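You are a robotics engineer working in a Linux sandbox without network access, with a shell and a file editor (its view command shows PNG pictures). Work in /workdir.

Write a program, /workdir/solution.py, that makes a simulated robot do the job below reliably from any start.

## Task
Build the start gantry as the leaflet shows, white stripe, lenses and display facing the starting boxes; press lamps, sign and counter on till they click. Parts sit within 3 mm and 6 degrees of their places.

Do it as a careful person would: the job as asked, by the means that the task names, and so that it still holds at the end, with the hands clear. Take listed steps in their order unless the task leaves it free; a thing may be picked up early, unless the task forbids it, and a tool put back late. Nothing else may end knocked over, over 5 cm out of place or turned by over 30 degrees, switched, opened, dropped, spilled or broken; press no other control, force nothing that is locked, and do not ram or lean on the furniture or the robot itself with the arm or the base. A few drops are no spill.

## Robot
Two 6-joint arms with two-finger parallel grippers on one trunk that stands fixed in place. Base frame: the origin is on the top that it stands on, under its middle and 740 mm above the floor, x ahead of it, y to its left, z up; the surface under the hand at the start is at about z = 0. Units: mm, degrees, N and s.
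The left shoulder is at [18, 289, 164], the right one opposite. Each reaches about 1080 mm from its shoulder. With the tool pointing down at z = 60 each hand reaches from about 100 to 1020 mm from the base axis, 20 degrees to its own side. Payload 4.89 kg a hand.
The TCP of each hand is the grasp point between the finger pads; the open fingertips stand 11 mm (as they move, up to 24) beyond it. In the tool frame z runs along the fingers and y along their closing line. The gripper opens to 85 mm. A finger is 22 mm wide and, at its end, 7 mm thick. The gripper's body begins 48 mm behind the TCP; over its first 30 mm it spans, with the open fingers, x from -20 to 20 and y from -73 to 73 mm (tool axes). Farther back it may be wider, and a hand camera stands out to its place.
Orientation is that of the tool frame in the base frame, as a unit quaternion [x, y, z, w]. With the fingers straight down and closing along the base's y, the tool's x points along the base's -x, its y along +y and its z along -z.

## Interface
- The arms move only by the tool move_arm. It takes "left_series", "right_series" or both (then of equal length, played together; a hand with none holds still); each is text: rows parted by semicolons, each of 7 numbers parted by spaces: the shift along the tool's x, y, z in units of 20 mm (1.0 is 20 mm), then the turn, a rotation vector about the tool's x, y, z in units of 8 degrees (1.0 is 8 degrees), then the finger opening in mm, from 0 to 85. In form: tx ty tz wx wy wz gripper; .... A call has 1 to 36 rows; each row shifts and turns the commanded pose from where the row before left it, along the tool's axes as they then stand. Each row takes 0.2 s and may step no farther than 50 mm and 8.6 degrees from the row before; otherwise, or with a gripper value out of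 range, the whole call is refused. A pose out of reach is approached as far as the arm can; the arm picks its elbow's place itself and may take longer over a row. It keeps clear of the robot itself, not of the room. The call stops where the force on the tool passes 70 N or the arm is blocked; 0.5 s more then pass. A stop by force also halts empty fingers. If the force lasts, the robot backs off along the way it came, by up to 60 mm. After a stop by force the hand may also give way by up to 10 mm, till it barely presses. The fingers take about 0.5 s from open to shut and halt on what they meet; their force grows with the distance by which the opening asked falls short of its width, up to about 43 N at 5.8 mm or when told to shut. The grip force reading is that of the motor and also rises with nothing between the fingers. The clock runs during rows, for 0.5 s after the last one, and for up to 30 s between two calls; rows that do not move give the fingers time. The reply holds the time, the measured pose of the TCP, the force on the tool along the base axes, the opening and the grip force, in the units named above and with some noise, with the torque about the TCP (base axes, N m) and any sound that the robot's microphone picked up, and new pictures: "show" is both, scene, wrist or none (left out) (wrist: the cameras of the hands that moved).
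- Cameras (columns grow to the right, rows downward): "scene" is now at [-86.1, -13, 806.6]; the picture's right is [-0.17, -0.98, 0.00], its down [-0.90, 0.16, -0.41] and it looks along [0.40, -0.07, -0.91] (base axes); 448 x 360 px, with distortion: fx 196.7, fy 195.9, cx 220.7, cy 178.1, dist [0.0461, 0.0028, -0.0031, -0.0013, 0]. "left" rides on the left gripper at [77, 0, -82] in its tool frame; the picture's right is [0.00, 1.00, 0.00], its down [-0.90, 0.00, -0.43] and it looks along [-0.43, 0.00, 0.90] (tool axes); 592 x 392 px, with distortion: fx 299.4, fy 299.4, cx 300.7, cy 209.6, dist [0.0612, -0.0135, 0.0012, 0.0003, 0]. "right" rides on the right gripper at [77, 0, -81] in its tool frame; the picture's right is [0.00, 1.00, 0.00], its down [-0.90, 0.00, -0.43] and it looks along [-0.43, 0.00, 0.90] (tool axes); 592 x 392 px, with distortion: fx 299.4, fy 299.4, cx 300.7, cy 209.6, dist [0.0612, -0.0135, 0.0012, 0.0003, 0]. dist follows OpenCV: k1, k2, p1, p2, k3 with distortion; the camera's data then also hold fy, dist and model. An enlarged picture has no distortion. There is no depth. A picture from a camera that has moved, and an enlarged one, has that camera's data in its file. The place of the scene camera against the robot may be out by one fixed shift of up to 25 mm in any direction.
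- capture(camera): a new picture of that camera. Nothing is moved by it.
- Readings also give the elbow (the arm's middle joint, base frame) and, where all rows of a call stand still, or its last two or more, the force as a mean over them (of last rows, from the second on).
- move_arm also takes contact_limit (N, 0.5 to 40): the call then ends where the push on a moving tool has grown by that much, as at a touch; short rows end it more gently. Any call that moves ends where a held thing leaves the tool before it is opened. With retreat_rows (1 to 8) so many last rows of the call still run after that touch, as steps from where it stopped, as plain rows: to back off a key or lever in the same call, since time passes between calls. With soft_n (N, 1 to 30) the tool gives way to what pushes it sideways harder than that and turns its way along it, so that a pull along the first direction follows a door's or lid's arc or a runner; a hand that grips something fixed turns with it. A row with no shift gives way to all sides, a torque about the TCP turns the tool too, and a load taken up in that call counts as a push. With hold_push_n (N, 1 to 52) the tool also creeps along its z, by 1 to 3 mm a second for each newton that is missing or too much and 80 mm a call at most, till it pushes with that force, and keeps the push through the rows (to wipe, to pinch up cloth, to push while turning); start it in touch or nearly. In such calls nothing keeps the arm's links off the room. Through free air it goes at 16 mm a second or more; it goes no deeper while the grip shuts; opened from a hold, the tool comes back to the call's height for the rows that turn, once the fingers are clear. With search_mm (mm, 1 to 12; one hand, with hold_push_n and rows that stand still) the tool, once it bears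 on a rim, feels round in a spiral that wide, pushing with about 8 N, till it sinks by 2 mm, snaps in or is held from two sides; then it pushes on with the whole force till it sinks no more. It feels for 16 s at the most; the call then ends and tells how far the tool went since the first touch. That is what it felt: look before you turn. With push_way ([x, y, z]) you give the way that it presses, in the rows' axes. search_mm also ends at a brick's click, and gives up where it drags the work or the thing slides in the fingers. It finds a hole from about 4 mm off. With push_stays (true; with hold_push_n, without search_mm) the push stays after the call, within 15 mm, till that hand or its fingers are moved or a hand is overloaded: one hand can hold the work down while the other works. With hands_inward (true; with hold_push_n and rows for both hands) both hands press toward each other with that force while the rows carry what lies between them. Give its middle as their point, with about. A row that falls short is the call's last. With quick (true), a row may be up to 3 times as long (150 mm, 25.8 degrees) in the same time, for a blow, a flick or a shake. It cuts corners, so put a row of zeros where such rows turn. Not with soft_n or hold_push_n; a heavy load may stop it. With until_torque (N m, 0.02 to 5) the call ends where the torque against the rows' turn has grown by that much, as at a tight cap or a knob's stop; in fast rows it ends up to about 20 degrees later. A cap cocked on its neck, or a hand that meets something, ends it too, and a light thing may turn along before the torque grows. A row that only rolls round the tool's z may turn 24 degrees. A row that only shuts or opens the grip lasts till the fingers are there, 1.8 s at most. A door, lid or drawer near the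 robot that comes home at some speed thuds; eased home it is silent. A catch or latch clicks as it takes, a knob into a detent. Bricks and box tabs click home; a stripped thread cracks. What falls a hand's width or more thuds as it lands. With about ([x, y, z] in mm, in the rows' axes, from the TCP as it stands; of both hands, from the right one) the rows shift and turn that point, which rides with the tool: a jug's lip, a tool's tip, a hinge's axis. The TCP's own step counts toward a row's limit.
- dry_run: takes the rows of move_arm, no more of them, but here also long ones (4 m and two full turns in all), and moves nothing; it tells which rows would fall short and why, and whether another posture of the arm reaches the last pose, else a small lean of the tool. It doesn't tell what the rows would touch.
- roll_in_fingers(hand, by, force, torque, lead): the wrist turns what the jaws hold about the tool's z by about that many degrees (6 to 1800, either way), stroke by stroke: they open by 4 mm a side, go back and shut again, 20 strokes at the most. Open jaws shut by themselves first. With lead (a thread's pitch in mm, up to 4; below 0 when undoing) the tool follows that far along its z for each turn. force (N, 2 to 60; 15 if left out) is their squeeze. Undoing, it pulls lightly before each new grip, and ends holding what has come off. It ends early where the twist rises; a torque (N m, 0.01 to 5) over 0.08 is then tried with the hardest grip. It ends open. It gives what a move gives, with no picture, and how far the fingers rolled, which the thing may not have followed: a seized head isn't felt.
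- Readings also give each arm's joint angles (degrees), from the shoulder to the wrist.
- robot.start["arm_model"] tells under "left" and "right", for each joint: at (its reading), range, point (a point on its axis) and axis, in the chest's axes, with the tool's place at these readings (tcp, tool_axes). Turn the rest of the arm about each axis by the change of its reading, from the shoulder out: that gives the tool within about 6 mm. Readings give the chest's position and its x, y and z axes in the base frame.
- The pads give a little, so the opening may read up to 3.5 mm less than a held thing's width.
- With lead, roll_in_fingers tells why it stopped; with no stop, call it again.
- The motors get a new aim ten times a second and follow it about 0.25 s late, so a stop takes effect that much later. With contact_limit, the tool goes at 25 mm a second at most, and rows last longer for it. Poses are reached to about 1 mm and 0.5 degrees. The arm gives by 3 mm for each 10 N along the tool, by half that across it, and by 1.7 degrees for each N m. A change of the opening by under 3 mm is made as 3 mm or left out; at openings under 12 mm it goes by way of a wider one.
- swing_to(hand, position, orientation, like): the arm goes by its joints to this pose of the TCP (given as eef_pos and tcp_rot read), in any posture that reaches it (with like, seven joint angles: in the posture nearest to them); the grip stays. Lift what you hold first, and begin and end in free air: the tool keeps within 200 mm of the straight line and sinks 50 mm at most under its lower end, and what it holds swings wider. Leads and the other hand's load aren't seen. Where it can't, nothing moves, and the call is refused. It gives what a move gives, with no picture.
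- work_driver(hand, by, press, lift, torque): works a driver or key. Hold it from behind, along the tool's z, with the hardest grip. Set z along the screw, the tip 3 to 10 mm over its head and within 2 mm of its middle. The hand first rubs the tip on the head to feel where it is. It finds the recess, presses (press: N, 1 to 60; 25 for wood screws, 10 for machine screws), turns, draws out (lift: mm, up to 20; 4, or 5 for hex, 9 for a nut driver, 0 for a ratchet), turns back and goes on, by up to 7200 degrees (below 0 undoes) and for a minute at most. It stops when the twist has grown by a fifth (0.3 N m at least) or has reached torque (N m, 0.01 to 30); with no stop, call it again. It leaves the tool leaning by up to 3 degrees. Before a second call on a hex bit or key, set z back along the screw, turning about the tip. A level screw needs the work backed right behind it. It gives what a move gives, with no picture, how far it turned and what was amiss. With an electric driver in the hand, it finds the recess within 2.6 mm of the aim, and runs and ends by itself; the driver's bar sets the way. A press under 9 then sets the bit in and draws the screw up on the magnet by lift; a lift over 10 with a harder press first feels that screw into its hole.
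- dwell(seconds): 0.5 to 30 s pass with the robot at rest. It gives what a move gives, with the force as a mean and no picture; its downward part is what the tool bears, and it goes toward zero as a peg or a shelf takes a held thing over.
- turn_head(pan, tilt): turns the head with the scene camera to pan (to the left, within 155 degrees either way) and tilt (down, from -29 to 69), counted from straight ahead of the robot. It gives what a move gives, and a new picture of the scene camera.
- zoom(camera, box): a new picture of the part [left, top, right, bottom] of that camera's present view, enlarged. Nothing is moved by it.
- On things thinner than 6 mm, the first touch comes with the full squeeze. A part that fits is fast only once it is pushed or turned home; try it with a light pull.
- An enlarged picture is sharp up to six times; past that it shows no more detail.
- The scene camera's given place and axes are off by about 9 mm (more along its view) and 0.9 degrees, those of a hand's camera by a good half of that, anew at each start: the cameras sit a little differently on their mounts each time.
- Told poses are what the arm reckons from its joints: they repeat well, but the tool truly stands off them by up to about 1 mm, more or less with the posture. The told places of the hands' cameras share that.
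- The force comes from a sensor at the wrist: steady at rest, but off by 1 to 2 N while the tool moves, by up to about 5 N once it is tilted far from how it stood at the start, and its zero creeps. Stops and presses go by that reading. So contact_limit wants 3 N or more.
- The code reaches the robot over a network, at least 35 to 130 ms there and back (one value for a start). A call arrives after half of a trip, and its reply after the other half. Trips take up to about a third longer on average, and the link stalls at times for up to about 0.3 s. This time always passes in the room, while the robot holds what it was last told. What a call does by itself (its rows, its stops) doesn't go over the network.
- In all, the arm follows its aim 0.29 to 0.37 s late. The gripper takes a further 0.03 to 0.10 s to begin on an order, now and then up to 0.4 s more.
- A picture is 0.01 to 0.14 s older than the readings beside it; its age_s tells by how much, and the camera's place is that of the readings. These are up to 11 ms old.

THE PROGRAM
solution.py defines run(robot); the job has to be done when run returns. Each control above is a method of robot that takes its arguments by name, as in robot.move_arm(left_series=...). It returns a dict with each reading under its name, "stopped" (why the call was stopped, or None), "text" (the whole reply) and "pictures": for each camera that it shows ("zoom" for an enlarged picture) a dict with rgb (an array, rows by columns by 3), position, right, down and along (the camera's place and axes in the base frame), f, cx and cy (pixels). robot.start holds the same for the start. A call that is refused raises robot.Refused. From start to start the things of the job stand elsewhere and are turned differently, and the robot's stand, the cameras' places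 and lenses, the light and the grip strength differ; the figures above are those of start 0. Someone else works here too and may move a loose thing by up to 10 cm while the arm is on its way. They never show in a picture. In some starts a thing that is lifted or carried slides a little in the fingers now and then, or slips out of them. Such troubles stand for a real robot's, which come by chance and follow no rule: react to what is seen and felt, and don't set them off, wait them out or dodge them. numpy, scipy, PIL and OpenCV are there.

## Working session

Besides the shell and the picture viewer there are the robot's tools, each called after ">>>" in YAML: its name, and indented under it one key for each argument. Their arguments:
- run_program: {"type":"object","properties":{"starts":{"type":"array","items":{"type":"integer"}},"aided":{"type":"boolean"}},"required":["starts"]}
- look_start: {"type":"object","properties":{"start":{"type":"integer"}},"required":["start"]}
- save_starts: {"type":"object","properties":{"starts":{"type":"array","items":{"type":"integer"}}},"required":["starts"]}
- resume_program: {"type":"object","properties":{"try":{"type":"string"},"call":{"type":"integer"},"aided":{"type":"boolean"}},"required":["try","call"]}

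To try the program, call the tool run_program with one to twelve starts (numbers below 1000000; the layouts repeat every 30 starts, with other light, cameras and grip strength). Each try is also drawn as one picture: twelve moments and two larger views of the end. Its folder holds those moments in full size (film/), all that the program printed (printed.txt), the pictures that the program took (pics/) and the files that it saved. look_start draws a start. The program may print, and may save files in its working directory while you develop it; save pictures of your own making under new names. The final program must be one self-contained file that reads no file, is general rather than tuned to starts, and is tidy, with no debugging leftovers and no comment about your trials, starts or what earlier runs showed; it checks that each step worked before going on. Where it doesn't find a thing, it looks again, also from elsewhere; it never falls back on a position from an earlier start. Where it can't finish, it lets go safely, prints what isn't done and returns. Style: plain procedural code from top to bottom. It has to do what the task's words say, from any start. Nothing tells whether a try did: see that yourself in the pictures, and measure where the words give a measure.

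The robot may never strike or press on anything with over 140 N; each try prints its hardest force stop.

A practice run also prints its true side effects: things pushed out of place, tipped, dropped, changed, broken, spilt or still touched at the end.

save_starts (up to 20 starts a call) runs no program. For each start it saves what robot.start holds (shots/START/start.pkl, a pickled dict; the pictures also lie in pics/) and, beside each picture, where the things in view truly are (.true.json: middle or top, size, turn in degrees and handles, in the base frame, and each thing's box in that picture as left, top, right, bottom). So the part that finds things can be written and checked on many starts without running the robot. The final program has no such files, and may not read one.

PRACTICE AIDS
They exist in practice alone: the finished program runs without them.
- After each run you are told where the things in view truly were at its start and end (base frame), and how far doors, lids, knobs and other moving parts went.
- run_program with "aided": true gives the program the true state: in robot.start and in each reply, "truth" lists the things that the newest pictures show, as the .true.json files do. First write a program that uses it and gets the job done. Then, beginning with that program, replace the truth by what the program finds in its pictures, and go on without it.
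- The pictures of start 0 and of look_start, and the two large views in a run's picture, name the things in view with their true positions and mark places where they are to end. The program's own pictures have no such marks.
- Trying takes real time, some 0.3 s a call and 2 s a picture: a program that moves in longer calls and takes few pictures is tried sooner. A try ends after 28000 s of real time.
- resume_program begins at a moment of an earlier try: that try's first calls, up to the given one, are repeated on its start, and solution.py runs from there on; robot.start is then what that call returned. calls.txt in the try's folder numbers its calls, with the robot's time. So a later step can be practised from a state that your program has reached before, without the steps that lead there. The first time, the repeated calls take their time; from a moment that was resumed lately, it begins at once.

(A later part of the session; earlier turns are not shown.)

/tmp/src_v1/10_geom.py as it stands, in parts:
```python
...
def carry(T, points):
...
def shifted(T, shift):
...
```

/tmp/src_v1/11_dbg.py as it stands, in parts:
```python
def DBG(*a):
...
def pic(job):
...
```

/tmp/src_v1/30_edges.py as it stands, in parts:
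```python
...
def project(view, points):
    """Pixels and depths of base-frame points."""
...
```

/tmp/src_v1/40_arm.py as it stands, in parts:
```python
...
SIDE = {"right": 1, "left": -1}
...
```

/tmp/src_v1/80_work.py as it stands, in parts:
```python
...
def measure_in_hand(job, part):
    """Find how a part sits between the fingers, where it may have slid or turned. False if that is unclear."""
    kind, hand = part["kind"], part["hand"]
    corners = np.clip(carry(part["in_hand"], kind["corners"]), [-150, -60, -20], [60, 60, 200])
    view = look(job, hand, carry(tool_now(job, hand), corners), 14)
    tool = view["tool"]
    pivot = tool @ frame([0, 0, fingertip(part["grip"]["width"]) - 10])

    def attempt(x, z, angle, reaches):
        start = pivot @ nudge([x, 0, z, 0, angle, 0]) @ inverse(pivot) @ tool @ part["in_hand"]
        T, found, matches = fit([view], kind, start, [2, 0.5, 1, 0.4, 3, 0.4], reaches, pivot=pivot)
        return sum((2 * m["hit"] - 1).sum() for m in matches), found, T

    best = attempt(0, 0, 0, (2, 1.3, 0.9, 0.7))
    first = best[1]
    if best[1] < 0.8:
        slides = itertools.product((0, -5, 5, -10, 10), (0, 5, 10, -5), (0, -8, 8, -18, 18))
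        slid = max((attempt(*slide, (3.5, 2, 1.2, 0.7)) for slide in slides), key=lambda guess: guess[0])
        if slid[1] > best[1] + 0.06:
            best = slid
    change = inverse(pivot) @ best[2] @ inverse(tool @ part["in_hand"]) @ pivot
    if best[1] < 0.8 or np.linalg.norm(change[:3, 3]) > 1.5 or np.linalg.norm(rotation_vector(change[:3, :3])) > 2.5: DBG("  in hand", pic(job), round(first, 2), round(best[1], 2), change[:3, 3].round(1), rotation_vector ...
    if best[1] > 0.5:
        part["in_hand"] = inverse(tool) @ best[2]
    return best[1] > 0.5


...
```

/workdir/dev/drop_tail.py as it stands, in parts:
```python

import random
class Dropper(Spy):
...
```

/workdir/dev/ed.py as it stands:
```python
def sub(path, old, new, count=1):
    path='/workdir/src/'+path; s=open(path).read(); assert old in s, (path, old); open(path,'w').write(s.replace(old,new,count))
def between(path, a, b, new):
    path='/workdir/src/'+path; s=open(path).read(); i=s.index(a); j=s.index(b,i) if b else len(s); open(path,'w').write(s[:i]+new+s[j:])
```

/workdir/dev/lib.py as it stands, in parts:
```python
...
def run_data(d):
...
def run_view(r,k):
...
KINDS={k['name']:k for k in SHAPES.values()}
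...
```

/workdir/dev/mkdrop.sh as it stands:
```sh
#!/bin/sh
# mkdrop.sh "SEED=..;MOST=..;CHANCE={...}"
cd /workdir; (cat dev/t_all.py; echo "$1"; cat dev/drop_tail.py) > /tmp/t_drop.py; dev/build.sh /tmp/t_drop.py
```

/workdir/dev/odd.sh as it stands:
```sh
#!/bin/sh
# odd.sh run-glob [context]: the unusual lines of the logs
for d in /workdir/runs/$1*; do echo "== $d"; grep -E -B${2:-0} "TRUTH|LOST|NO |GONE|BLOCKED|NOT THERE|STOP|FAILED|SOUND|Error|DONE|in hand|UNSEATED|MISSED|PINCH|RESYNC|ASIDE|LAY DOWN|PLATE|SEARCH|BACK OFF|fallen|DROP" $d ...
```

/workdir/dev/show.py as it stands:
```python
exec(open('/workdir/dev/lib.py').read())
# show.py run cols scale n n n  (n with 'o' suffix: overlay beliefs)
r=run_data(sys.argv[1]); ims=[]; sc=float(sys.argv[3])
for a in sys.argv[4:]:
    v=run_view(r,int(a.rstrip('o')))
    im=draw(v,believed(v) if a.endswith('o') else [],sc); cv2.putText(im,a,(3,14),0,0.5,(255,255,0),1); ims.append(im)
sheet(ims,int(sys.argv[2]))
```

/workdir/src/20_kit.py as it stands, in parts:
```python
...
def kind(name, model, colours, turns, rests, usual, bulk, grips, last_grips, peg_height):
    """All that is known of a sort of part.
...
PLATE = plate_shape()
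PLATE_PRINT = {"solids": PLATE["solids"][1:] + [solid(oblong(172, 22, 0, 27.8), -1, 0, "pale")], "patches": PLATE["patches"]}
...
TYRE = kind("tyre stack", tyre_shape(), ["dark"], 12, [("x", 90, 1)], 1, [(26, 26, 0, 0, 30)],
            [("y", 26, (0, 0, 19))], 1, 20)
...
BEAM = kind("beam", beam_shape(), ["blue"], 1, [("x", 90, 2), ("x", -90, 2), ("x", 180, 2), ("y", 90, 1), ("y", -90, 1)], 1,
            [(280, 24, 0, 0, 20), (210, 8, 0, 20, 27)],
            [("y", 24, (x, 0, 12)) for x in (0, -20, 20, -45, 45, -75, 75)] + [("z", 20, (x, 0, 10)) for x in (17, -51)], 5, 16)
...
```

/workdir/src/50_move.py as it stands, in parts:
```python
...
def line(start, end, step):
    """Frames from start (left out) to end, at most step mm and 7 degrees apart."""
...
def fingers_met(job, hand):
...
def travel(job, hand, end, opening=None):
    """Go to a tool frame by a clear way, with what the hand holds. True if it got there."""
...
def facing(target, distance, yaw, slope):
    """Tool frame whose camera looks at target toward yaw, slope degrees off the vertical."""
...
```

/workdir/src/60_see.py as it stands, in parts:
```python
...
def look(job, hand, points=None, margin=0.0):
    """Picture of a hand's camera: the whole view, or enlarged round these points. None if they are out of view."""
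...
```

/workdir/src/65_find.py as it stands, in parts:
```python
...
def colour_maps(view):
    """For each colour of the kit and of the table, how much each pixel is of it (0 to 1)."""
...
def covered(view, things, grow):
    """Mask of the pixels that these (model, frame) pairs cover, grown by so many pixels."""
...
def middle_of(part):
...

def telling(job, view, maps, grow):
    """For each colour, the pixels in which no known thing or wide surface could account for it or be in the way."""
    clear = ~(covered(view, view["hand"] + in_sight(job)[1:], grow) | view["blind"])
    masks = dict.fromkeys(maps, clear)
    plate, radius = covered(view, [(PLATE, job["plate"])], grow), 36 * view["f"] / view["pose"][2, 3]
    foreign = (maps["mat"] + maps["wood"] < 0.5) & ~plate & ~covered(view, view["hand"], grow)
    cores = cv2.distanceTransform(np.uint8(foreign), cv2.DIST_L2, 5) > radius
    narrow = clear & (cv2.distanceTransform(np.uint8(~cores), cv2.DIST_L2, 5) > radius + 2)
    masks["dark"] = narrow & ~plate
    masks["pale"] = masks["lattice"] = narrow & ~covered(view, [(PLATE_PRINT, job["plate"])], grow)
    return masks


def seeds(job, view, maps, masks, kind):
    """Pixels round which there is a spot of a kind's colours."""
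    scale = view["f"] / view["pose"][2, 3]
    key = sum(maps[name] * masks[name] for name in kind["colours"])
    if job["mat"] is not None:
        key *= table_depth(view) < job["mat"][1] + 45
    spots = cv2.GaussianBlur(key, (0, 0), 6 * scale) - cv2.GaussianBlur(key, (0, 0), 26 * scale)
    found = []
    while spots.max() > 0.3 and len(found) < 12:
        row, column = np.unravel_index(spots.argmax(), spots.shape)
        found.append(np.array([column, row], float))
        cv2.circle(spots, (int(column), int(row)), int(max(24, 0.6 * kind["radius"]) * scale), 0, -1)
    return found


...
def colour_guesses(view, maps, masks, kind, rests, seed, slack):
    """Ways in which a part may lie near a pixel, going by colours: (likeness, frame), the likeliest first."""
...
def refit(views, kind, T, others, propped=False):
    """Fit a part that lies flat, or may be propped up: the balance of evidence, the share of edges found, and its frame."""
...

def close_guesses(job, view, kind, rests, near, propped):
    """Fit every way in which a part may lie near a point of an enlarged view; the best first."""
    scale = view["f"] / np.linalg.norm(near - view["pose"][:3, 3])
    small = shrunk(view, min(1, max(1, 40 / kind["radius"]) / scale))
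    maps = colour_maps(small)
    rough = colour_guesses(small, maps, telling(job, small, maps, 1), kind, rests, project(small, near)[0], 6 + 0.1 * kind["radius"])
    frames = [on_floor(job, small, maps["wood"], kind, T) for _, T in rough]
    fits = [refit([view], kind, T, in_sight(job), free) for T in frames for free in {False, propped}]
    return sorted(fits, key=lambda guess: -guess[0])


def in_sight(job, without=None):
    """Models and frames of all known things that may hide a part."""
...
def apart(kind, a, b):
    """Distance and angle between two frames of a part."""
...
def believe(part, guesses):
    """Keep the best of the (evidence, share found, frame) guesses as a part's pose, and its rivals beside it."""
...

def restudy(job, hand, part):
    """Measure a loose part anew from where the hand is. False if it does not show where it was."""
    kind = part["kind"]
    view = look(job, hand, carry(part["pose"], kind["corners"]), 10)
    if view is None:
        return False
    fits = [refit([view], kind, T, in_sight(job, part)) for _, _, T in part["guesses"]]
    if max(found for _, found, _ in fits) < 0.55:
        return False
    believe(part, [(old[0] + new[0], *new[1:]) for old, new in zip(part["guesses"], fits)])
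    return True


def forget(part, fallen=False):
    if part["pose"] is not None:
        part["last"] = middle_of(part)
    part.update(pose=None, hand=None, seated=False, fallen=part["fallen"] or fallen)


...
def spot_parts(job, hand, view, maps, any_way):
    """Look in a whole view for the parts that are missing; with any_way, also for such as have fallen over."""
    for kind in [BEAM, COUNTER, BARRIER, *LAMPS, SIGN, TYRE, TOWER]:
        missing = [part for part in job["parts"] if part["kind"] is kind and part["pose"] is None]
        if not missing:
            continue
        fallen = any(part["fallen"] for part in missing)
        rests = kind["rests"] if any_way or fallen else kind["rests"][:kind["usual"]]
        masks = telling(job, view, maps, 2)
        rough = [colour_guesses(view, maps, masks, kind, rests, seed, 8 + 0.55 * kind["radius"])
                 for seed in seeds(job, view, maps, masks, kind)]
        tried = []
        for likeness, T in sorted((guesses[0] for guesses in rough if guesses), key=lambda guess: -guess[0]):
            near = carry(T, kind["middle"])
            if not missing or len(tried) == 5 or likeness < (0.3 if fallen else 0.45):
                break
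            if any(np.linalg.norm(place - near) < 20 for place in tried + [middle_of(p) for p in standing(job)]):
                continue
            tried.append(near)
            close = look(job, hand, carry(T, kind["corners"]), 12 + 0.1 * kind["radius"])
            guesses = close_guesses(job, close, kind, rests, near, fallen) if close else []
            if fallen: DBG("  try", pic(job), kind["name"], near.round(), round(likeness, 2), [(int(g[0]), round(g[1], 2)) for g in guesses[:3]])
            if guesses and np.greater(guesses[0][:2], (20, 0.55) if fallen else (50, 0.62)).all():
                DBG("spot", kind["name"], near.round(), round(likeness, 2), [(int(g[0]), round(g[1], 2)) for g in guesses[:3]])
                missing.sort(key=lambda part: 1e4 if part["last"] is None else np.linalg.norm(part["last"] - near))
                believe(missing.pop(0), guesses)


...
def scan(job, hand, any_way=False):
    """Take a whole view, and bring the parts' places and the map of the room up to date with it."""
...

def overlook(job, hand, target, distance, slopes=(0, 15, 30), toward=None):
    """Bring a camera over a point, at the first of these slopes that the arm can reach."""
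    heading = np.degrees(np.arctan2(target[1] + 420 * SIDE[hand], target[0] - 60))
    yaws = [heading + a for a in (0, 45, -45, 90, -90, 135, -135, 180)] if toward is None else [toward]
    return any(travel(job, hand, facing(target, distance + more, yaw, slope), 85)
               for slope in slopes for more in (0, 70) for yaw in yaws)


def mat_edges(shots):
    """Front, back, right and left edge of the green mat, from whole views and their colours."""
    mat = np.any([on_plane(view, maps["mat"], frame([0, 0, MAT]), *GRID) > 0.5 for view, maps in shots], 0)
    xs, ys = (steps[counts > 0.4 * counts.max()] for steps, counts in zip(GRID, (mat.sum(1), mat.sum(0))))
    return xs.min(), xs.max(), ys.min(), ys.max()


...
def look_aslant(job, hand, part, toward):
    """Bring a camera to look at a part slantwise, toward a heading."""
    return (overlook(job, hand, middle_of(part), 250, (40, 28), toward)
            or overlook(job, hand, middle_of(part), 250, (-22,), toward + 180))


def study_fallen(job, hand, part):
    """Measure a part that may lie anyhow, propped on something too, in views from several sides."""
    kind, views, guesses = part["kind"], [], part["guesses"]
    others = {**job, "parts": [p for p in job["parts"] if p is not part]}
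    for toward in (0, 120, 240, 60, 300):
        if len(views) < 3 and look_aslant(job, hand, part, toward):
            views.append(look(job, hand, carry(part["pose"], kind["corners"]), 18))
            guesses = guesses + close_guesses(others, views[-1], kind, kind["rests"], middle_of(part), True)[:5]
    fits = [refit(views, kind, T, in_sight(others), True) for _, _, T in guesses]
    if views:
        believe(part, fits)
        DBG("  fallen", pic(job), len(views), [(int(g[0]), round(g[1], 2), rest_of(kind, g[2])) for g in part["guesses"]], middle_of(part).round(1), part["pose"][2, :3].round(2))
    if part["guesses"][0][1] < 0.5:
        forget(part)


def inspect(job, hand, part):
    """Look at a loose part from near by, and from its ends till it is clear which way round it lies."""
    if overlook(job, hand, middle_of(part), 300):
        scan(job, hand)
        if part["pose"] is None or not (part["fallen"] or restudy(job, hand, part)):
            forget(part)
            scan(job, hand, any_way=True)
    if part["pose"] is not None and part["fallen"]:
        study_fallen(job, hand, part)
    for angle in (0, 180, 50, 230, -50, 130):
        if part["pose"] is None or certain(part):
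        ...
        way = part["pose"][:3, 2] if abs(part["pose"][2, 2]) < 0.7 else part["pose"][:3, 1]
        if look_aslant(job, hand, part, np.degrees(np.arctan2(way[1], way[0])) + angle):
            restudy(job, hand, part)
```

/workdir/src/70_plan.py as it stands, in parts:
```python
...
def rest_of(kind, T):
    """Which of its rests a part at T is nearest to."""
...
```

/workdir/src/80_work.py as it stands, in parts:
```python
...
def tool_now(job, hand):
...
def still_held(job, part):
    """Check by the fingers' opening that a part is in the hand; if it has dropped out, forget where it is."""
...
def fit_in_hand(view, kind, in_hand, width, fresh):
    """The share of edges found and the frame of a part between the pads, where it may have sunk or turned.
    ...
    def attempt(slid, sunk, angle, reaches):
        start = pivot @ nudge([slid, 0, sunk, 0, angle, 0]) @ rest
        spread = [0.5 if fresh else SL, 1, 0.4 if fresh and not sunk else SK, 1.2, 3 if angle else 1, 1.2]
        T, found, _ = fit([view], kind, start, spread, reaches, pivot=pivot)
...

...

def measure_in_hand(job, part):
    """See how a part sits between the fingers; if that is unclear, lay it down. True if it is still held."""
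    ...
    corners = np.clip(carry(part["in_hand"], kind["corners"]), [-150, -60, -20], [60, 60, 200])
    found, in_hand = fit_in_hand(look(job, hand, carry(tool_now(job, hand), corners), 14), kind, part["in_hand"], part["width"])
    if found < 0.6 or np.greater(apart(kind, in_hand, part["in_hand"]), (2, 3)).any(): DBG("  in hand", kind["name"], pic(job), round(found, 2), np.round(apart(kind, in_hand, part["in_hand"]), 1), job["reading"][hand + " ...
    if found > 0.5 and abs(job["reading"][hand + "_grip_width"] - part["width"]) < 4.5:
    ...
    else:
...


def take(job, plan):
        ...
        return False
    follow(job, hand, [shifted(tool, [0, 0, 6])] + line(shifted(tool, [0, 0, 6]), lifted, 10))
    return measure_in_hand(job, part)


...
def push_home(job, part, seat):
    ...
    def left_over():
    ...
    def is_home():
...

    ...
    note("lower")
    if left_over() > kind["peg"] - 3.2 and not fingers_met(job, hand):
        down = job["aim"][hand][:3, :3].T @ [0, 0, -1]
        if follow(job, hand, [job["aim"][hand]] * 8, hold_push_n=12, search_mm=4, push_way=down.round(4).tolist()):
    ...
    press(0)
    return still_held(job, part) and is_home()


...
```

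```bash
cd /workdir && python3 - <<'E'
exec(open('dev/ed.py').read())
sub('80_work.py','[0.5 if fresh else SL, 1, 0.4 if fresh and not sunk else SK,','[0.5 if fresh else 0.2, 1, 0.4 if fresh and not sunk else 1,')
sub('80_work.py','def measure_in_hand(job, part):','def measure_in_hand(job, part, fresh=False):')
sub('80_work.py','''    found, in_hand = fit_in_hand(look(job, hand, carry(tool_now(job, hand), corners), 14), kind, part["in_hand"], part["width"])
''','''    view = look(job, hand, carry(tool_now(job, hand), corners), 14)
    found, in_hand = fit_in_hand(view, kind, part["in_hand"], part["width"], fresh)
''')
sub('80_work.py','''line(shifted(tool, [0, 0, 6]), lifted, 10))
    return measure_in_hand(job, part)''','''line(shifted(tool, [0, 0, 6]), lifted, 10))
    return measure_in_hand(job, part, fresh=True)''')
sub('80_work.py','''    if left_over() > kind["peg"] - 3.2 and not fingers_met(job, hand):
''','''    if left_over() > 2 and not measure_in_hand(job, part):
        return False
    if left_over() > kind["peg"] - 3.2:
''')
E
sed -i 's/import random/import random, warnings/' dev/drop_tail.py
dev/mkdrop.sh 'SEED=1;MOST=4;CHANCE={None:0.25}'
```

```text
(no output)
```

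>>> run_program:
  starts: [6,7,8,10]
  aided: true

```text
start 6: the program ran to its end; ended at 806 s after 436 calls; force stops 0; side effects: none; picture: runs/020_start6/film.png
truly, at the start (base frame, mm): striped barrier middle [370.0, -82.0, 17.0], turned -166.0 degrees; tyre stack middle [243.0, -19.0, 17.0], turned -6.0 degrees; lattice tower middle [319.0, 80.0, 70.0], turned -82.0 degrees; striped barrier middle [367.0, -331.0, 17.0], turned 4.0 degrees; lattice tower middle [366.0, -449.0, 70.0], turned -115.0 degrees; blue gantry beam middle [157.0, -276.0, 16.0], turned 98.0 degrees; red start lamp middle [421.0, -217.0, 13.0], turned 159.0 degrees; yellow start lamp middle [405.0, 79.0, 13.0], turned 28.0 degrees; green start lamp middle [318.0, 7.0, 13.0], turned 87.0 degrees; chequered sign middle [455.0, -482.0, 7.0], turned 109.0 degrees; purple lap counter middle [57.0, -150.0, 9.0], turned 157.0 degrees; gantry leaflet middle [564.0, -225.0, 133.0], turned -90.0 degrees
truly, at the end (base frame, mm): striped barrier middle [265.0, -127.0, 29.0], turned 91.0 degrees; tyre stack middle [229.0, -97.0, 29.0], turned 25.0 degrees; lattice tower middle [293.0, -94.0, 82.0], turned -90.0 degrees; striped barrier middle [265.0, -323.0, 29.0], turned 90.0 degrees; tyre stack middle [229.0, -353.0, 29.0], turned -94.0 degrees; lattice tower middle [293.0, -353.0, 82.0], turned -90.0 degrees; blue gantry beam middle [293.0, -196.0, 101.0], turned 89.0 degrees; red start lamp middle [220.0, 9.0, 16.0], turned -119.0 degrees; yellow start lamp middle [160.0, 69.0, 16.0], turned -59.0 degrees; green start lamp middle [370.0, -20.0, 16.0], turned -31.0 degrees; chequered sign middle [400.0, 70.0, 25.0], turned 60.0 degrees; purple lap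 counter middle [250.0, 70.0, 18.0], turned 150.0 degrees; gantry leaflet middle [564.0, -225.0, 133.0], turned -90.0 degrees; start plate middle [265.0, -225.0, 19.0], turned -90.0 degrees

start 7: the program ran to its end; ended at 1032 s after 588 calls; force stops 0; side effects: none; picture: runs/020_start7/film.png
truly, at the start (base frame, mm): striped barrier middle [492.0, 162.0, 17.0], turned -82.0 degrees; tyre stack middle [221.0, -61.0, 17.0], turned -14.0 degrees; lattice tower middle [434.0, 109.0, 70.0], turned -89.0 degrees; striped barrier middle [281.0, -410.0, 17.0], turned 137.0 degrees; tyre stack middle [320.0, -489.0, 17.0], turned 77.0 degrees; lattice tower middle [491.0, -301.0, 70.0], turned -87.0 degrees; blue gantry beam middle [268.0, -105.0, 16.0], turned -92.0 degrees; red start lamp middle [319.0, 154.0, 13.0], turned -38.0 degrees; yellow start lamp middle [475.0, -195.0, 13.0], turned -122.0 degrees; green start lamp middle [491.0, 24.0, 13.0], turned 101.0 degrees; chequered sign middle [187.0, -295.0, 7.0], turned 94.0 degrees; purple lap counter middle [106.0, -118.0, 9.0], turned -3.0 degrees; gantry leaflet middle [664.0, -124.0, 133.0], turned -89.0 degrees; start plate middle [365.0, -175.0, 19.0], turned -90.0 degrees; teal body shell middle [359.0, 290.0, 24.0], turned -93.0 degrees
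truly, at the end (base frame, mm): striped barrier middle [365.0, -77.0, 29.0], turned -90.0 degrees; tyre stack middle [329.0, -47.0, 29.0], turned 30.0 degrees; lattice tower middle [393.0, -47.0, 82.0], turned -90.0 degrees; striped barrier middle [365.0, -273.0, 29.0], turned -90.0 degrees; tyre stack middle [329.0, -303.0, 29.0], turned 87.0 degrees; lattice tower middle [393.0, -303.0, 82.0], turned -90.0 degrees; blue gantry beam middle [393.0, -175.0, 148.0], turned -90.0 degrees; red start lamp middle [391.0, -141.0, 168.0], turned -90.0 degrees; yellow start lamp middle [391.0, -175.0, 168.0], turned -90.0 degrees; green start lamp middle [391.0, -209.0, 168.0], turned -90.0 degrees; chequered sign middle [393.0, -90.0, 177.0], turned 90.0 degrees; purple lap counter middle [393.0, -260.0, 170.0], turned -90.0 degrees; start plate middle [365.0, -175.0, 19.0], turned -90.0 degrees; gantry leaflet middle [664.0, -124.0, 133.0], turned -89.0 degrees

start 8: the program ran to its end; ended at 935 s after 530 calls; force stops 0; side effects: none; picture: runs/020_start8/film.png
truly, at the start (base frame, mm): striped barrier middle [443.0, 219.0, 17.0], turned 8.0 degrees; tyre stack middle [343.0, 87.0, 17.0], turned 149.0 degrees; lattice tower middle [308.0, 140.0, 70.0], turned -112.0 degrees; striped barrier middle [413.0, -324.0, 17.0], turned -101.0 degrees; tyre stack middle [423.0, -209.0, 17.0], turned 84.0 degrees; lattice tower middle [303.0, -365.0, 70.0], turned -106.0 degrees; blue gantry beam middle [184.0, 11.0, 16.0], turned -88.0 degrees; red start lamp middle [105.0, -63.0, 11.0], turned -44.0 degrees; yellow start lamp middle [246.0, 262.0, 13.0], turned 127.0 degrees; green start lamp middle [207.0, -215.0, 13.0], turned -117.0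 degrees; chequered sign middle [434.0, -131.0, 8.0], turned -145.0 degrees; purple lap counter middle [419.0, -450.0, 11.0], turned 40.0 degrees; gantry leaflet middle [617.0, -113.0, 133.0], turned -90.0 degrees; start plate middle [315.0, -125.0, 19.0], turned -90.0 degrees; teal body shell middle [309.0, 340.0, 24.0], turned -93.0 degrees
truly, at the end (base frame, mm): striped barrier middle [315.0, -27.0, 29.0], turned -90.0 degrees; tyre stack middle [279.0, 3.0, 29.0], turned -100.0 degrees; lattice tower middle [343.0, 3.0, 82.0], turned -90.0 degrees; striped barrier middle [315.0, -223.0, 29.0], turned -90.0 degrees; tyre stack middle [279.0, -253.0, 29.0], turned -21.0 degrees; lattice tower middle [343.0, -253.0, 82.0], turned -90.0 degrees; blue gantry beam middle [343.0, -124.0, 148.0], turned -90.0 degrees; red start lamp middle [341.0, -90.0, 168.0], turned -89.0 degrees; yellow start lamp middle [341.0, -124.0, 168.0], turned -90.0 degrees; green start lamp middle [341.0, -158.0, 168.0], turned -90.0 degrees; chequered sign middle [343.0, -39.0, 177.0], turned -90.0 degrees; purple lap counter middle [344.0, -209.0, 170.0], turned -90.0 degrees; start plate middle [315.0, -125.0, 19.0], turned -90.0 degrees; gantry leaflet middle [617.0, -113.0, 133.0], turned -90.0 degrees

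start 10: the program ran to its end; ended at 601 s after 331 calls; force stops 0; side effects: none; picture: runs/020_start10/film.png
truly, at the start (base frame, mm): striped barrier middle [427.0, 69.0, 17.0], turned -174.0 degrees; tyre stack middle [350.0, 115.0, 17.0], turned -133.0 degrees; lattice tower middle [365.0, 51.0, 70.0], turned -103.0 degrees; striped barrier middle [320.0, -403.0, 17.0], turned -174.0 degrees; tyre stack middle [248.0, -316.0, 17.0], turned -122.0 degrees; lattice tower middle [476.0, -435.0, 70.0], turned -103.0 degrees; blue gantry beam middle [134.0, -180.0, 14.0], turned 92.0 degrees; red start lamp middle [163.0, 28.0, 11.0], turned 26.0 degrees; yellow start lamp middle [487.0, -135.0, 13.0], turned -121.0 degrees; green start lamp middle [462.0, -44.0, 13.0], turned 153.0 degrees; chequered sign middle [498.0, -286.0, 8.0], turned 124.0 degrees; purple lap counter middle [207.0, -398.0, 11.0], turned 17.0 degrees; gantry leaflet middle [664.0, -175.0, 133.0], turned -90.0 degrees; start plate middle [365.0, -175.0, 19.0], turned -90.0 degrees; teal body shell middle [359.0, 290.0, 24.0], turned -93.0 degrees
truly, at the end (base frame, mm): striped barrier middle [365.0, -77.0, 29.0], turned -90.0 degrees; tyre stack middle [367.0, -41.0, 27.0], turned -84.0 degrees; lattice tower middle [365.0, 51.0, 70.0], turned -103.0 degrees; striped barrier middle [365.0, -273.0, 29.0], turned 90.0 degrees; tyre stack middle [329.0, -47.0, 29.0], turned 122.0 degrees; lattice tower middle [476.0, -435.0, 70.0], turned -103.0 degrees; blue gantry beam middle [134.0, -180.0, 14.0], turned 92.0 degrees; red start lamp middle [163.0, 28.0, 11.0], turned 26.0 degrees; yellow start lamp middle [487.0, -135.0, 13.0], turned -121.0 degrees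; green start lamp middle [462.0, -44.0, 13.0], turned 153.0 degrees; chequered sign middle [498.0, -286.0, 8.0], turned 124.0 degrees; purple lap counter middle [207.0, -398.0, 11.0], turned 17.0 degrees; start plate middle [365.0, -175.0, 19.0], turned -90.0 degrees; gantry leaflet middle [664.0, -175.0, 133.0], turned -90.0 degrees
```

```bash
cd /workdir && dev/odd.sh 020 0 32 | cut -c1-150
```

```text
== /workdir/runs/020_start10
DROP barrier #31 82 [425.  90. 163.] 0.0
STOP right 196.4 [425.  90. 163.] dropped []
LOST barrier [427.  69. 136.] head pan, tilt: [-25.5, 61.5]
  TRUTH #32 88s striped barrier [423.0, 67.0, 17.0] -167.0 0 off 482
  fallen #37 3 [(911, 0.86, 0)] [423.5  66.7  15.5] [-0.01 -0.    1.  ]
DROP barrier #46 160 [ 319. -403.   82.] 0.0
STOP right 137.9 [ 319. -403.   82.] dropped []
LOST barrier [ 319. -403.   57.] head pan, tilt: [-25.5, 61.5]
  TRUTH #47 168s striped barrier [319.0, -403.0, 17.0] -175.0 0 off 329
  fallen #52 3 [(1068, 0.85, 0)] [ 319.5 -403.5   15.3] [ 0.01 -0.    1.  ]
SOUND 246.8 heard: thud
DROP tyre stack #61 247 [330. -48. 165.] 0.0
STOP right 77.4 [330. -48. 165.] dropped []
LOST tyre stack [330. -48. 148.] heard: thud
  TRUTH #62 253s tyre stack [354.0, -41.0, 27.0] -91.0 90 off 296
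   SEARCH stopped in row 8 (right hand): it sank and bears again, or is held from two sides; the commanded pose is now the measure [-0.6 -0.1 -1.6] 2.
  TRUTH #122 457s tyre stack [367.0, -41.0, 27.0] -84.0 90 off 38
FAILED Traceback (most recent call last):
    raise RuntimeError(f"a {kind['name']} is not in its place")
RuntimeError: a tyre stack is not in its place
== /workdir/runs/020_start6
  TRUTH #10 36s blue gantry beam [157.0, -276.0, 16.0] 98.0 0 off 34
  TRUTH #37 93s striped barrier [367.0, -331.0, 17.0] 4.0 0 off 229
DROP barrier #40 111 [ 272. -323.   98.] 0.0
STOP right 0.4 [ 272. -323.   98.] dropped []
LOST barrier [ 267. -323.   71.] head pan, tilt: [-21.6, 63.7]
  TRUTH #41 116s striped barrier [265.0, -323.0, 29.0] 90.0 0 off 196
  fallen #46 3 [(1053, 0.89, 0)] [ 265.6 -323.2   26.8] [0.01 0.   1.  ]
   SEARCH stopped in row 8 (right hand): it sank and bears again, or is held from two sides; the commanded pose is now the measure [-1.5  0.8 -0.1] 0.
DROP red lamp #71 243 [ 368. -120.   72.] 0.0
STOP right 196.1 [ 368. -120.   72.] dropped []
LOST red lamp [ 368. -119.   55.] head pan, tilt: [-21.6, 63.7]
  TRUTH #72 249s red start lamp [375.0, -126.0, 13.0] 168.0 90 off 99
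  fallen #77 3 [(528, 0.91, 1), (392, 0.85, 1)] [ 375.3 -126.3   11.8] [0.02 1.   0.  ]
NO PLAN sign [ 456. -482.    7.]
RESYNC 3.7 [1.1, -0.2, -0.6]
  TRUTH #149 655s blue gantry beam [157.0, -276.0, 56.0] 98.0 0 off 33
  TRUTH #150 659s blue gantry beam [293.0, -191.0, 173.0] 90.0 1 off 34
  TRUTH #152 665s blue gantry beam [293.0, -196.0, 101.0] 89.0 33 off 54
UNSEATED
  fallen #164 3 [(-597, 0.19, 1), (-693, 0.26, 3), (-742, 0.19, 1)] [ 258.5 -174.    28.4] [0.16 0.98 0.09]
NO PLAN beam [ 257. -201.   29.]
FAILED Traceback (most recent call last):
    raise RuntimeError(f"a {kind['name']} is not in its place")
RuntimeError: a beam is not in its place
== /workdir/runs/020_start7
  in hand barrier #34 0.91 [2.3 0.2] 12.0
DROP barrier #40 111 [ 284. -406.   85.] 0.0
STOP right 158.6 [ 284. -406.   85.] dropped []
LOST barrier [ 281. -410.   57.] head pan, tilt: [-16.4, 62.3]
  TRUTH #41 117s striped barrier [281.0, -410.0, 17.0] 137.0 0 off 343
  fallen #46 3 [(1175, 0.86, 0)] [ 280.6 -410.9   15.2] [-0.01  0.    1.  ]
DROP tyre stack #62 226 [ 340. -365.   80.] 0.0
STOP right 65.3 [ 340. -365.   80.] dropped []
LOST tyre stack [ 339. -366.   64.] head pan, tilt: [-16.4, 62.3]
  TRUTH #63 232s tyre stack [340.0, -367.0, 17.0] 168.0 0 off 320
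  fallen #68 3 [(847, 0.88, 0)] [ 340.  -367.7   16.4] [-0.  0.  1.]
DROP red lamp #77 308 [309. 141.  68.] 0.0
STOP right 44.5 [309. 141.  68.] dropped []
LOST red lamp [318. 153.  53.] head pan, tilt: [-16.4, 62.3]
  TRUTH #78 316s red start lamp [319.0, 153.0, 13.0] -38.0 90 off 99
  fallen #83 3 [(454, 0.89, 1)] [318.2 152.2  11.9] [-0.01  1.    0.  ]
  in hand red lamp #85 0.87 [ 1.3 10.4] 24.3
  in hand red lamp #86 0.88 [8.5 9. ] 24.0
  TRUTH #87 380s red start lamp [339.0, 100.0, 42.0] 90.0 20 off 7
  TRUTH #88 386s red start lamp [334.0, 101.0, 16.0] 90.0 0 off 6
SOUND 736.2 heard: thud
DROP yellow lamp #161 736 [ 459. -411.  140.] 0.0
STOP right 259.7 [ 459. -411.  140.] dropped []
LOST yellow lamp [ 460. -412.  124.] heard: thud
  TRUTH #162 742s yellow start lamp [460.0, -414.0, 16.0] 151.0 0 off 99
  fallen #167 3 [(666, 0.92, 0)] [ 459.5 -413.7   14.3] [0.01 0.   1.  ]
GONE green lamp #175
  TRUTH #176 831s green start lamp [493.0, 10.0, 16.0] -90.0 180 off 99
  in hand green lamp #183 0.92 [0.9 3.3] 21.9
DONE 1031.9
== /workdir/runs/020_start8
SOUND 213.3 heard: thud
DROP red lamp #62 213 [232.  26. 163.] 0.0
STOP right 230.1 [232.  26. 163.] dropped []
LOST red lamp [231.  27. 146.] heard: thud
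  TRUTH #63 219s red start lamp [211.0, 65.0, 13.0] 175.0 90 off 99
  fallen #68 3 [(809, 0.83, 2)] [210.9  64.3  11.9] [ 0. -1.  0.]
DROP yellow lamp #84 349 [284. 247.  99.] 0.0
STOP right 174.5 [284. 247.  99.] dropped []
LOST yellow lamp [282. 248.  81.] head pan, tilt: [5.4, 68.8]
  TRUTH #85 356s yellow start lamp [279.0, 248.0, 13.0] 135.0 90 off 99
  fallen #90 3 [(406, 0.89, 1), (380, 0.87, 1)] [279.4 247.   12. ] [0.01 1.   0.01]
  in hand yellow lamp #100 0.98 [3.3 0.7] 24.0
NO PLAN sign [ 434. -131.    8.]
DROP tower #122 559 [314. 125. 165.] 0.0
STOP right 126.5 [314. 125. 165.] dropped []
LOST tower [314. 125. 113.] head pan, tilt: [5.4, 68.8]
  TRUTH #123 566s lattice tower [312.0, 130.0, 70.0] -115.0 0 off 495
  fallen #128 3 [(264, 0.66, 0)] [312.2 129.7  69.5] [-0.  0.  1.]
DROP sign #137 644 [268. 123.  92.] 0.0
STOP right 23.6 [268. 123.  92.] dropped []
LOST sign [280. 130.  74.] head pan, tilt: [5.4, 68.8]
  TRUTH #138 652s chequered sign [279.0, 129.0, 8.0] 117.0 101 off 99
  fallen #143 3 [(3181, 0.93, 1)] [279.3 128.8   7.1] [-0.    0.99 -0.17]
  in hand sign #146 0.98 [2.4 0.9] 54.0
  in hand red lamp #166 0.93 [2.2 0.1] 22.0
  TRUTH #178 825s green start lamp [399.0, -349.0, 16.0] -150.0 0 off 99
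DONE 934.6
```

```bash
cd /workdir && grep -n -i "beam" runs/020_start6/log.txt | cut -c1-170 | head -8; sed -n '/take beam/,/UNSEATED/p' runs/020_start6/log.txt | cut -c1-120; python3 dev/show.py 020_start6 3 0.7 9o 10o 146o 147o 148o 149o 150o 151o 152o
```

```text
1:spot beam [ 163. -307.   16.] 0.53 [(210, 0.78)]
2:  TRUTH #10 36s blue gantry beam [157.0, -276.0, 16.0] 98.0 0 off 34
81:take beam r #148 [ 163. -310.   16.] 0.75 0.4 0.1 tilt 30 seat
82:  TRUTH #149 655s blue gantry beam [157.0, -276.0, 56.0] 98.0 0 off 33
83:  TRUTH #150 659s blue gantry beam [293.0, -191.0, 173.0] 90.0 1 off 34
87:  TRUTH #152 665s blue gantry beam [293.0, -196.0, 101.0] 89.0 33 off 54
94:  try #158 beam [ 294. -281.   16.] 0.4 [(-37, 0.46), (-37, 0.46), (-49, 0.43)]
95:  try #160 beam [ 308. -166.   16.] 0.53 [(22, 0.61), (21, 0.6), (10, 0.53)]
take beam r #148 [ 163. -310.   16.] 0.75 0.4 0.1 tilt 30 seat
  TRUTH #149 655s blue gantry beam [157.0, -276.0, 56.0] 98.0 0 off 33
  TRUTH #150 659s blue gantry beam [293.0, -191.0, 173.0] 90.0 1 off 34
  support #151 0.92 [-0.1  0.   0. ] -0.0
   lower [ 0.1  1.6 -0.4] 4.3 
   press 0 [0.1 0.7 0.5] 2.1 
  TRUTH #152 665s blue gantry beam [293.0, -196.0, 101.0] 89.0 33 off 54
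  seated #152 0.18 0.1 0.2
  seated #153 0.16 0.2 0.0
  seated #154 0.15 0.1 0.0
  seated #155 0.15 0.0 0.1
  seated #156 0.15 0.0 0.1
UNSEATED
```

View /tmp/a.png

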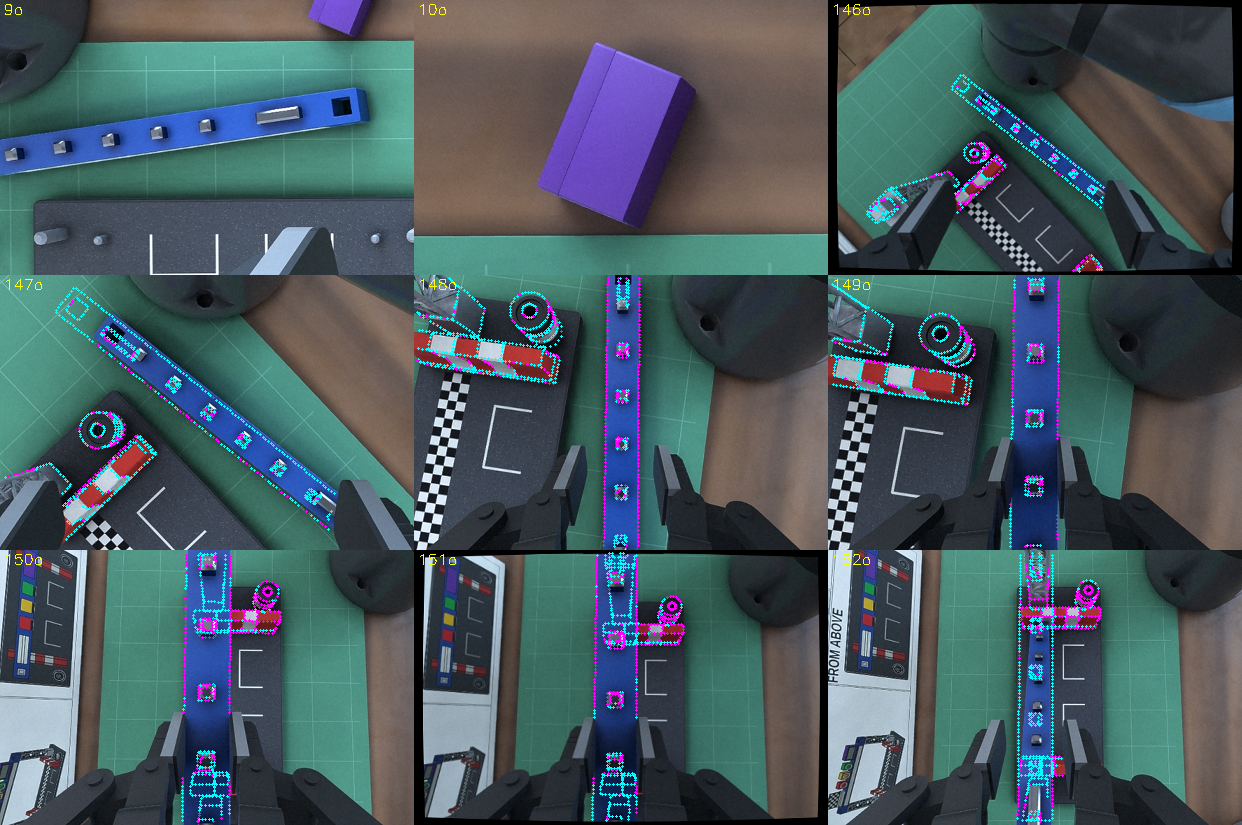

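```bash
cd /workdir && grep -B4 -A3 "SEARCH" runs/020_start6/log.txt runs/020_start10/log.txt | cut -c17-60,140-220 | head -0; grep -h -B3 -A2 "SEARCH" runs/020_start6/log.txt runs/020_start10/log.txt | sed 's/stopped in.*measure//' | cut -c1-130; grep -h "lower" runs/01[89]*/log.txt runs/020*/log.txt | tr -d '[]' | awk '{printf "%s ", $4}' | tr ' ' '\n' | sort -n | awk '$1>2' | tr '\n' ' '; python3 - <<'E'
exec(open('dev/ed.py').read())
sub('65_find.py','def telling(job, view, maps, grow):','def telling(job, view, maps, grow, fallen):')
sub('65_find.py','''    masks["dark"] = narrow & ~plate
    masks["pale"] = masks["lattice"] = narrow & ~covered(view, [(PLATE_PRINT, job["plate"])], grow)
''','''    masks["pale"] = masks["lattice"] = narrow & ~covered(view, [(PLATE_PRINT, job["plate"])], grow)
    masks["dark"] = masks["pale"] if fallen else narrow & ~plate
''')
sub('65_find.py','''    if job["mat"] is not None:
        key *=''','''    if "dark" in kind["colours"]:
        key = np.where(covered(view, [(PLATE, job["plate"])], 2), maps["pale"] * masks["pale"], key)
    if job["mat"] is not None:
        key *=''')
sub('65_find.py','''def close_guesses(job, view, kind, rests, near, propped):
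    """Fit every way in which a part may lie near a point of an enlarged view; the best first."""''','''def close_guesses(job, view, kind, rests, near, fallen):
    """Fit every way in which a part may lie near a point of an enlarged view; the best first."""''')
sub('65_find.py','''    rough = colour_guesses(small, maps, telling(job, small, maps, 1), kind, rests, project(small, near)[0], 6 + 0.1 * kind["radius"])
''','''    masks = telling(job, small, maps, 1, fallen)
    rough = colour_guesses(small, maps, masks, kind, rests, project(small, near)[0], 0.65 * kind["radius"] - 5)
''')
sub('65_find.py','for free in {False, propped}]','for free in {False, fallen}]')
sub('65_find.py','masks = telling(job, view, maps, 2)','masks = telling(job, view, maps, 2, fallen)')
between('65_find.py','def restudy(','def forget(','''def without(job, part):
    return {**job, "parts": [other for other in job["parts"] if other is not part]}


def restudy(job, hand, part, open_minded=False):
    """Measure a loose part anew from where the hand is. False if it does not show where it was.

    With open_minded, another way for it to lie is believed if it fits clearly better.
    """
    kind = part["kind"]
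    view = look(job, hand, carry(part["pose"], kind["corners"]), 10 + 0.3 * kind["radius"] * open_minded)
    if view is None:
        return False
    fits = [refit([view], kind, T, in_sight(job, part)) for _, _, T in part["guesses"]]
    guesses = [(old[0] + new[0], *new[1:]) for old, new in zip(part["guesses"], fits)]
    if open_minded:
        rests = [kind["rests"][k] for k in {rest_of(kind, part["pose"]), *range(kind["usual"])}]
        rivals = close_guesses(without(job, part), view, kind, rests, middle_of(part), False)
        if rivals and rivals[0][0] > max(evidence for evidence, _, _ in fits) + 50:
            DBG("RIVAL", kind["name"], pic(job), [(int(g[0]), round(g[1], 2)) for g in fits + rivals[:2]], np.round(apart(kind, rivals[0][2], part["pose"]), 1))
            guesses = rivals
    if max(found for _, found, _ in guesses) < 0.55:
        return False
    believe(part, guesses)
    return True


''')
between('65_find.py','def overlook(','def mat_edges(','''def heading_of(way):
    return np.degrees(np.arctan2(way[1], way[0]))


def overlook(job, hand, target, distance, slopes=(0, 15, 30), yaws=None):
    """Bring a camera over a point, at the first of these slopes and headings that the arm can reach."""
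    if yaws is None:
        yaws = heading_of(np.subtract(target[:2], [60, -420 * SIDE[hand]])) + np.array([0, 45, -45, 90, -90, 135, -135, 180])
    return any(travel(job, hand, facing(target, distance + more, yaw, slope), 85)
               for slope in slopes for more in (0, 70) for yaw in yaws)


''')
sub('65_find.py','(40, 28), toward)','(40, 28), [toward])')
sub('65_find.py','(-22,), toward + 180)','(-22,), [toward + 180])')
sub('65_find.py','''    others = {**job, "parts": [p for p in job["parts"] if p is not part]}
''','''    others = without(job, part)
''')
sub('65_find.py','''    if overlook(job, hand, middle_of(part), 300):
        scan(job, hand)
        if part["pose"] is None or not (part["fallen"] or restudy(job, hand, part)):
''','''    across = heading_of(part["pose"][:3, 0]) + np.array([90, -90, 60, -60, 120, -120])
    if part["kind"] is BEAM and overlook(job, hand, middle_of(part), 330, yaws=across) or overlook(job, hand, middle_of(part), 300):
        scan(job, hand)
        if part["pose"] is None or not (part["fallen"] or restudy(job, hand, part, open_minded=True)):
''')
sub('65_find.py','np.degrees(np.arctan2(way[1], way[0])) + angle','heading_of(way) + angle')
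sub('80_work.py','''    return still_held(job, part) and is_home()
''','''    if clicks:
        return still_held(job, part) and is_home()
    return measure_in_hand(job, part) and is_home() and apart(kind, part["pose"], seat)[1] < 4
''')
E
cat dev/f2.py | head -20; cat dev/f1.py | head -30
```

```text
take tyre stack r #61 [ 239. -428.   17.] 0.94 0.4 1.4 tilt 27 seat
  support #64 0.6 [-0.1 -0.1 -0. ] 0.0
   lower [-0.5  0.3 17.3] -0.3 
   SEARCH  [-1.5  0.8 -0.1] 0.8 
   press 0 [-1.4  0.7 -0.1] 0.3 
  seated #66 0.98 1.3 0.4
--
take tyre stack r #117 [ 249. -317.   17.] 0.85 0.3 2.1 tilt 11 seat
  support #120 0.77 [-0.3  0.2 -0. ] 0.0
   lower [ 0.7 -0.1 24.5] 3.3 
   SEARCH  [-0.6 -0.1 -1.6] 2.1 
   press 0 [-0.5 -0.  -1.6] 1.4 
  TRUTH #122 457s tyre stack [367.0, -41.0, 27.0] -84.0 90 off 38
3.9 4.1 5.7 17.3 24.5 exec(open('/workdir/dev/lib.py').read())
def job_from(d,k):
    r=run_data(d); m=r['meta'][k-1]
    job={'plate':m['plate'],'mat':r['mat'],'heights':r['heights'].copy(),'aim':m['aim'],'parts':[{'kind':KINDS[n],'pose':T,'hand':h,'seated':s,'failed':[],'in_hand':ih} for n,T,h,ih,s in m['parts']]}
    map_room(job); return job
if __name__=='__main__':
  job=job_from('016_start4',100); part=[p for p in job['parts'] if p['kind'] is SIGN][0]
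  print(job['mat'],plan_to_drag(job,part)); i,j=cells(middle_of(part)); print(job['near'][i-12:i+10:2,j-20:j+10:2].astype(int))
exec(open('/workdir/dev/lib.py').read())
r=run_data('014_start0')
def job_at(v,r,drop):
    job={'plate':v['plate'],'mat':r['mat'],'parts':[{'kind':KINDS[n],'pose':T,'hand':h,'seated':s} for n,T,h,ih,s in v['parts']]}
    return job
for k in (184,190,196,202,209,211,217):
    v=run_view(r,k); job=job_at(v,r,None); maps=colour_maps(v); masks=telling(job,v,maps,2); t0=time.time()
    tr=[t['centre'] for t in v['truth'] if 'tower' in t['name'] and t['tilt']>45]
    rough=[colour_guesses(v,maps,masks,TOWER,TOWER['rests'],s,8+.55*TOWER['radius']) for s in seeds(job,v,maps,masks,TOWER)]
    print(k,tr,[(round(g[0][0],2),carry(g[0][1],TOWER['middle']).round().tolist()) for g in rough if g],round(time.time()-t0,1))
    for j in range(k+1,k+6):
        z=run_view(r,j)
        if z['f']<400: break
        p,d=project(z,np.array(tr[0]))
        if inside(z,p,60):
            g=close_guesses(job,z,TOWER,TOWER['rests'],np.array(tr[0]),True); print('   ',j,[(int(a),round(b,2),carry(T,TOWER['middle']).round(1).tolist()) for a,b,T in g[:3]])
```

```bash
cd /workdir && cat > dev/f5.py <<'E'
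exec(open('/workdir/dev/lib.py').read())
def job_at(v,r):
    return {'plate':v['plate'],'mat':r['mat'],'parts':[{'kind':KINDS[n],'pose':T,'hand':h,'seated':s} for n,T,h,ih,s in v['parts']]}
if __name__=='__main__':
  r=run_data('020_start6')
  for k in (9,147):
    v=run_view(r,k); job=job_at(run_view(r,147),r); part=[p for p in job['parts'] if p['kind'] is BEAM][0]; t0=time.time()
    g=close_guesses(without(job,part),v,BEAM,BEAM['rests'][:1],middle_of(part),False)
    print(k,refit([v],BEAM,part['pose'],in_sight(job,part))[:2],[(int(a),round(b,2),carry(T,BEAM['middle']).round(1).tolist(),round(heading_of(T[:3,0]))) for a,b,T in g],round(time.time()-t0,1))
  r=run_data('020_start10'); n=0
  for k in range(62,150):
    if k>len(r['meta']): break
    m=r['meta'][k-1]; tr=[t['centre'] for t in m['truth'] if 'tyre' in t['name'] and t['tilt']>45]
    if not tr or m['f']>400: continue
    v=run_view(r,k); job=job_at(v,r); maps=colour_maps(v); masks=telling(job,v,maps,2,True); n+=1
    if n>12: break
    rough=[colour_guesses(v,maps,masks,TYRE,TYRE['rests'],s,8+.55*TYRE['radius']) for s in seeds(job,v,maps,masks,TYRE)]
    print(k,tr,[(round(g[0][0],2),carry(g[0][1],TYRE['middle']).round().tolist()) for g in rough if g])
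E
python3 dev/f5.py; python3 dev/show.py 020_start10 2 1 62 122
```

```text
9 (np.float64(211.0), 0.7792207792207793) [(169, 0.8, [170.0, -342.4, 15.5], -81), (74, 0.67, [170.0, -342.4, 15.5], 99)] 0.7
147 (np.float64(49.0), 0.5920745920745921) [(293, 0.84, [157.3, -276.0, 15.5], 99), (206, 0.72, [157.3, -276.0, 15.5], -81)] 0.7
62 [[354.0, -41.0, 27.0]] []
63 [[354.0, -41.0, 27.0]] []
64 [[354.0, -41.0, 27.0]] [(0.6, [100.0, -468.0, 17.0])]
66 [[354.0, -41.0, 27.0]] []
67 [[354.0, -41.0, 27.0]] [(0.59, [363.0, -48.0, 15.0])]
68 [[354.0, -41.0, 27.0]] [(0.31, [416.0, -175.0, 17.0]), (0.3, [309.0, -220.0, 15.0])]
70 [[354.0, -41.0, 27.0]] []
71 [[354.0, -41.0, 27.0]] []
76 [[354.0, -41.0, 27.0]] []
81 [[354.0, -41.0, 27.0]] [(0.32, [417.0, -134.0, 17.0]), (0.3, [312.0, -117.0, 15.0])]
82 [[354.0, -41.0, 27.0]] []
83 [[354.0, -41.0, 27.0]] []
```

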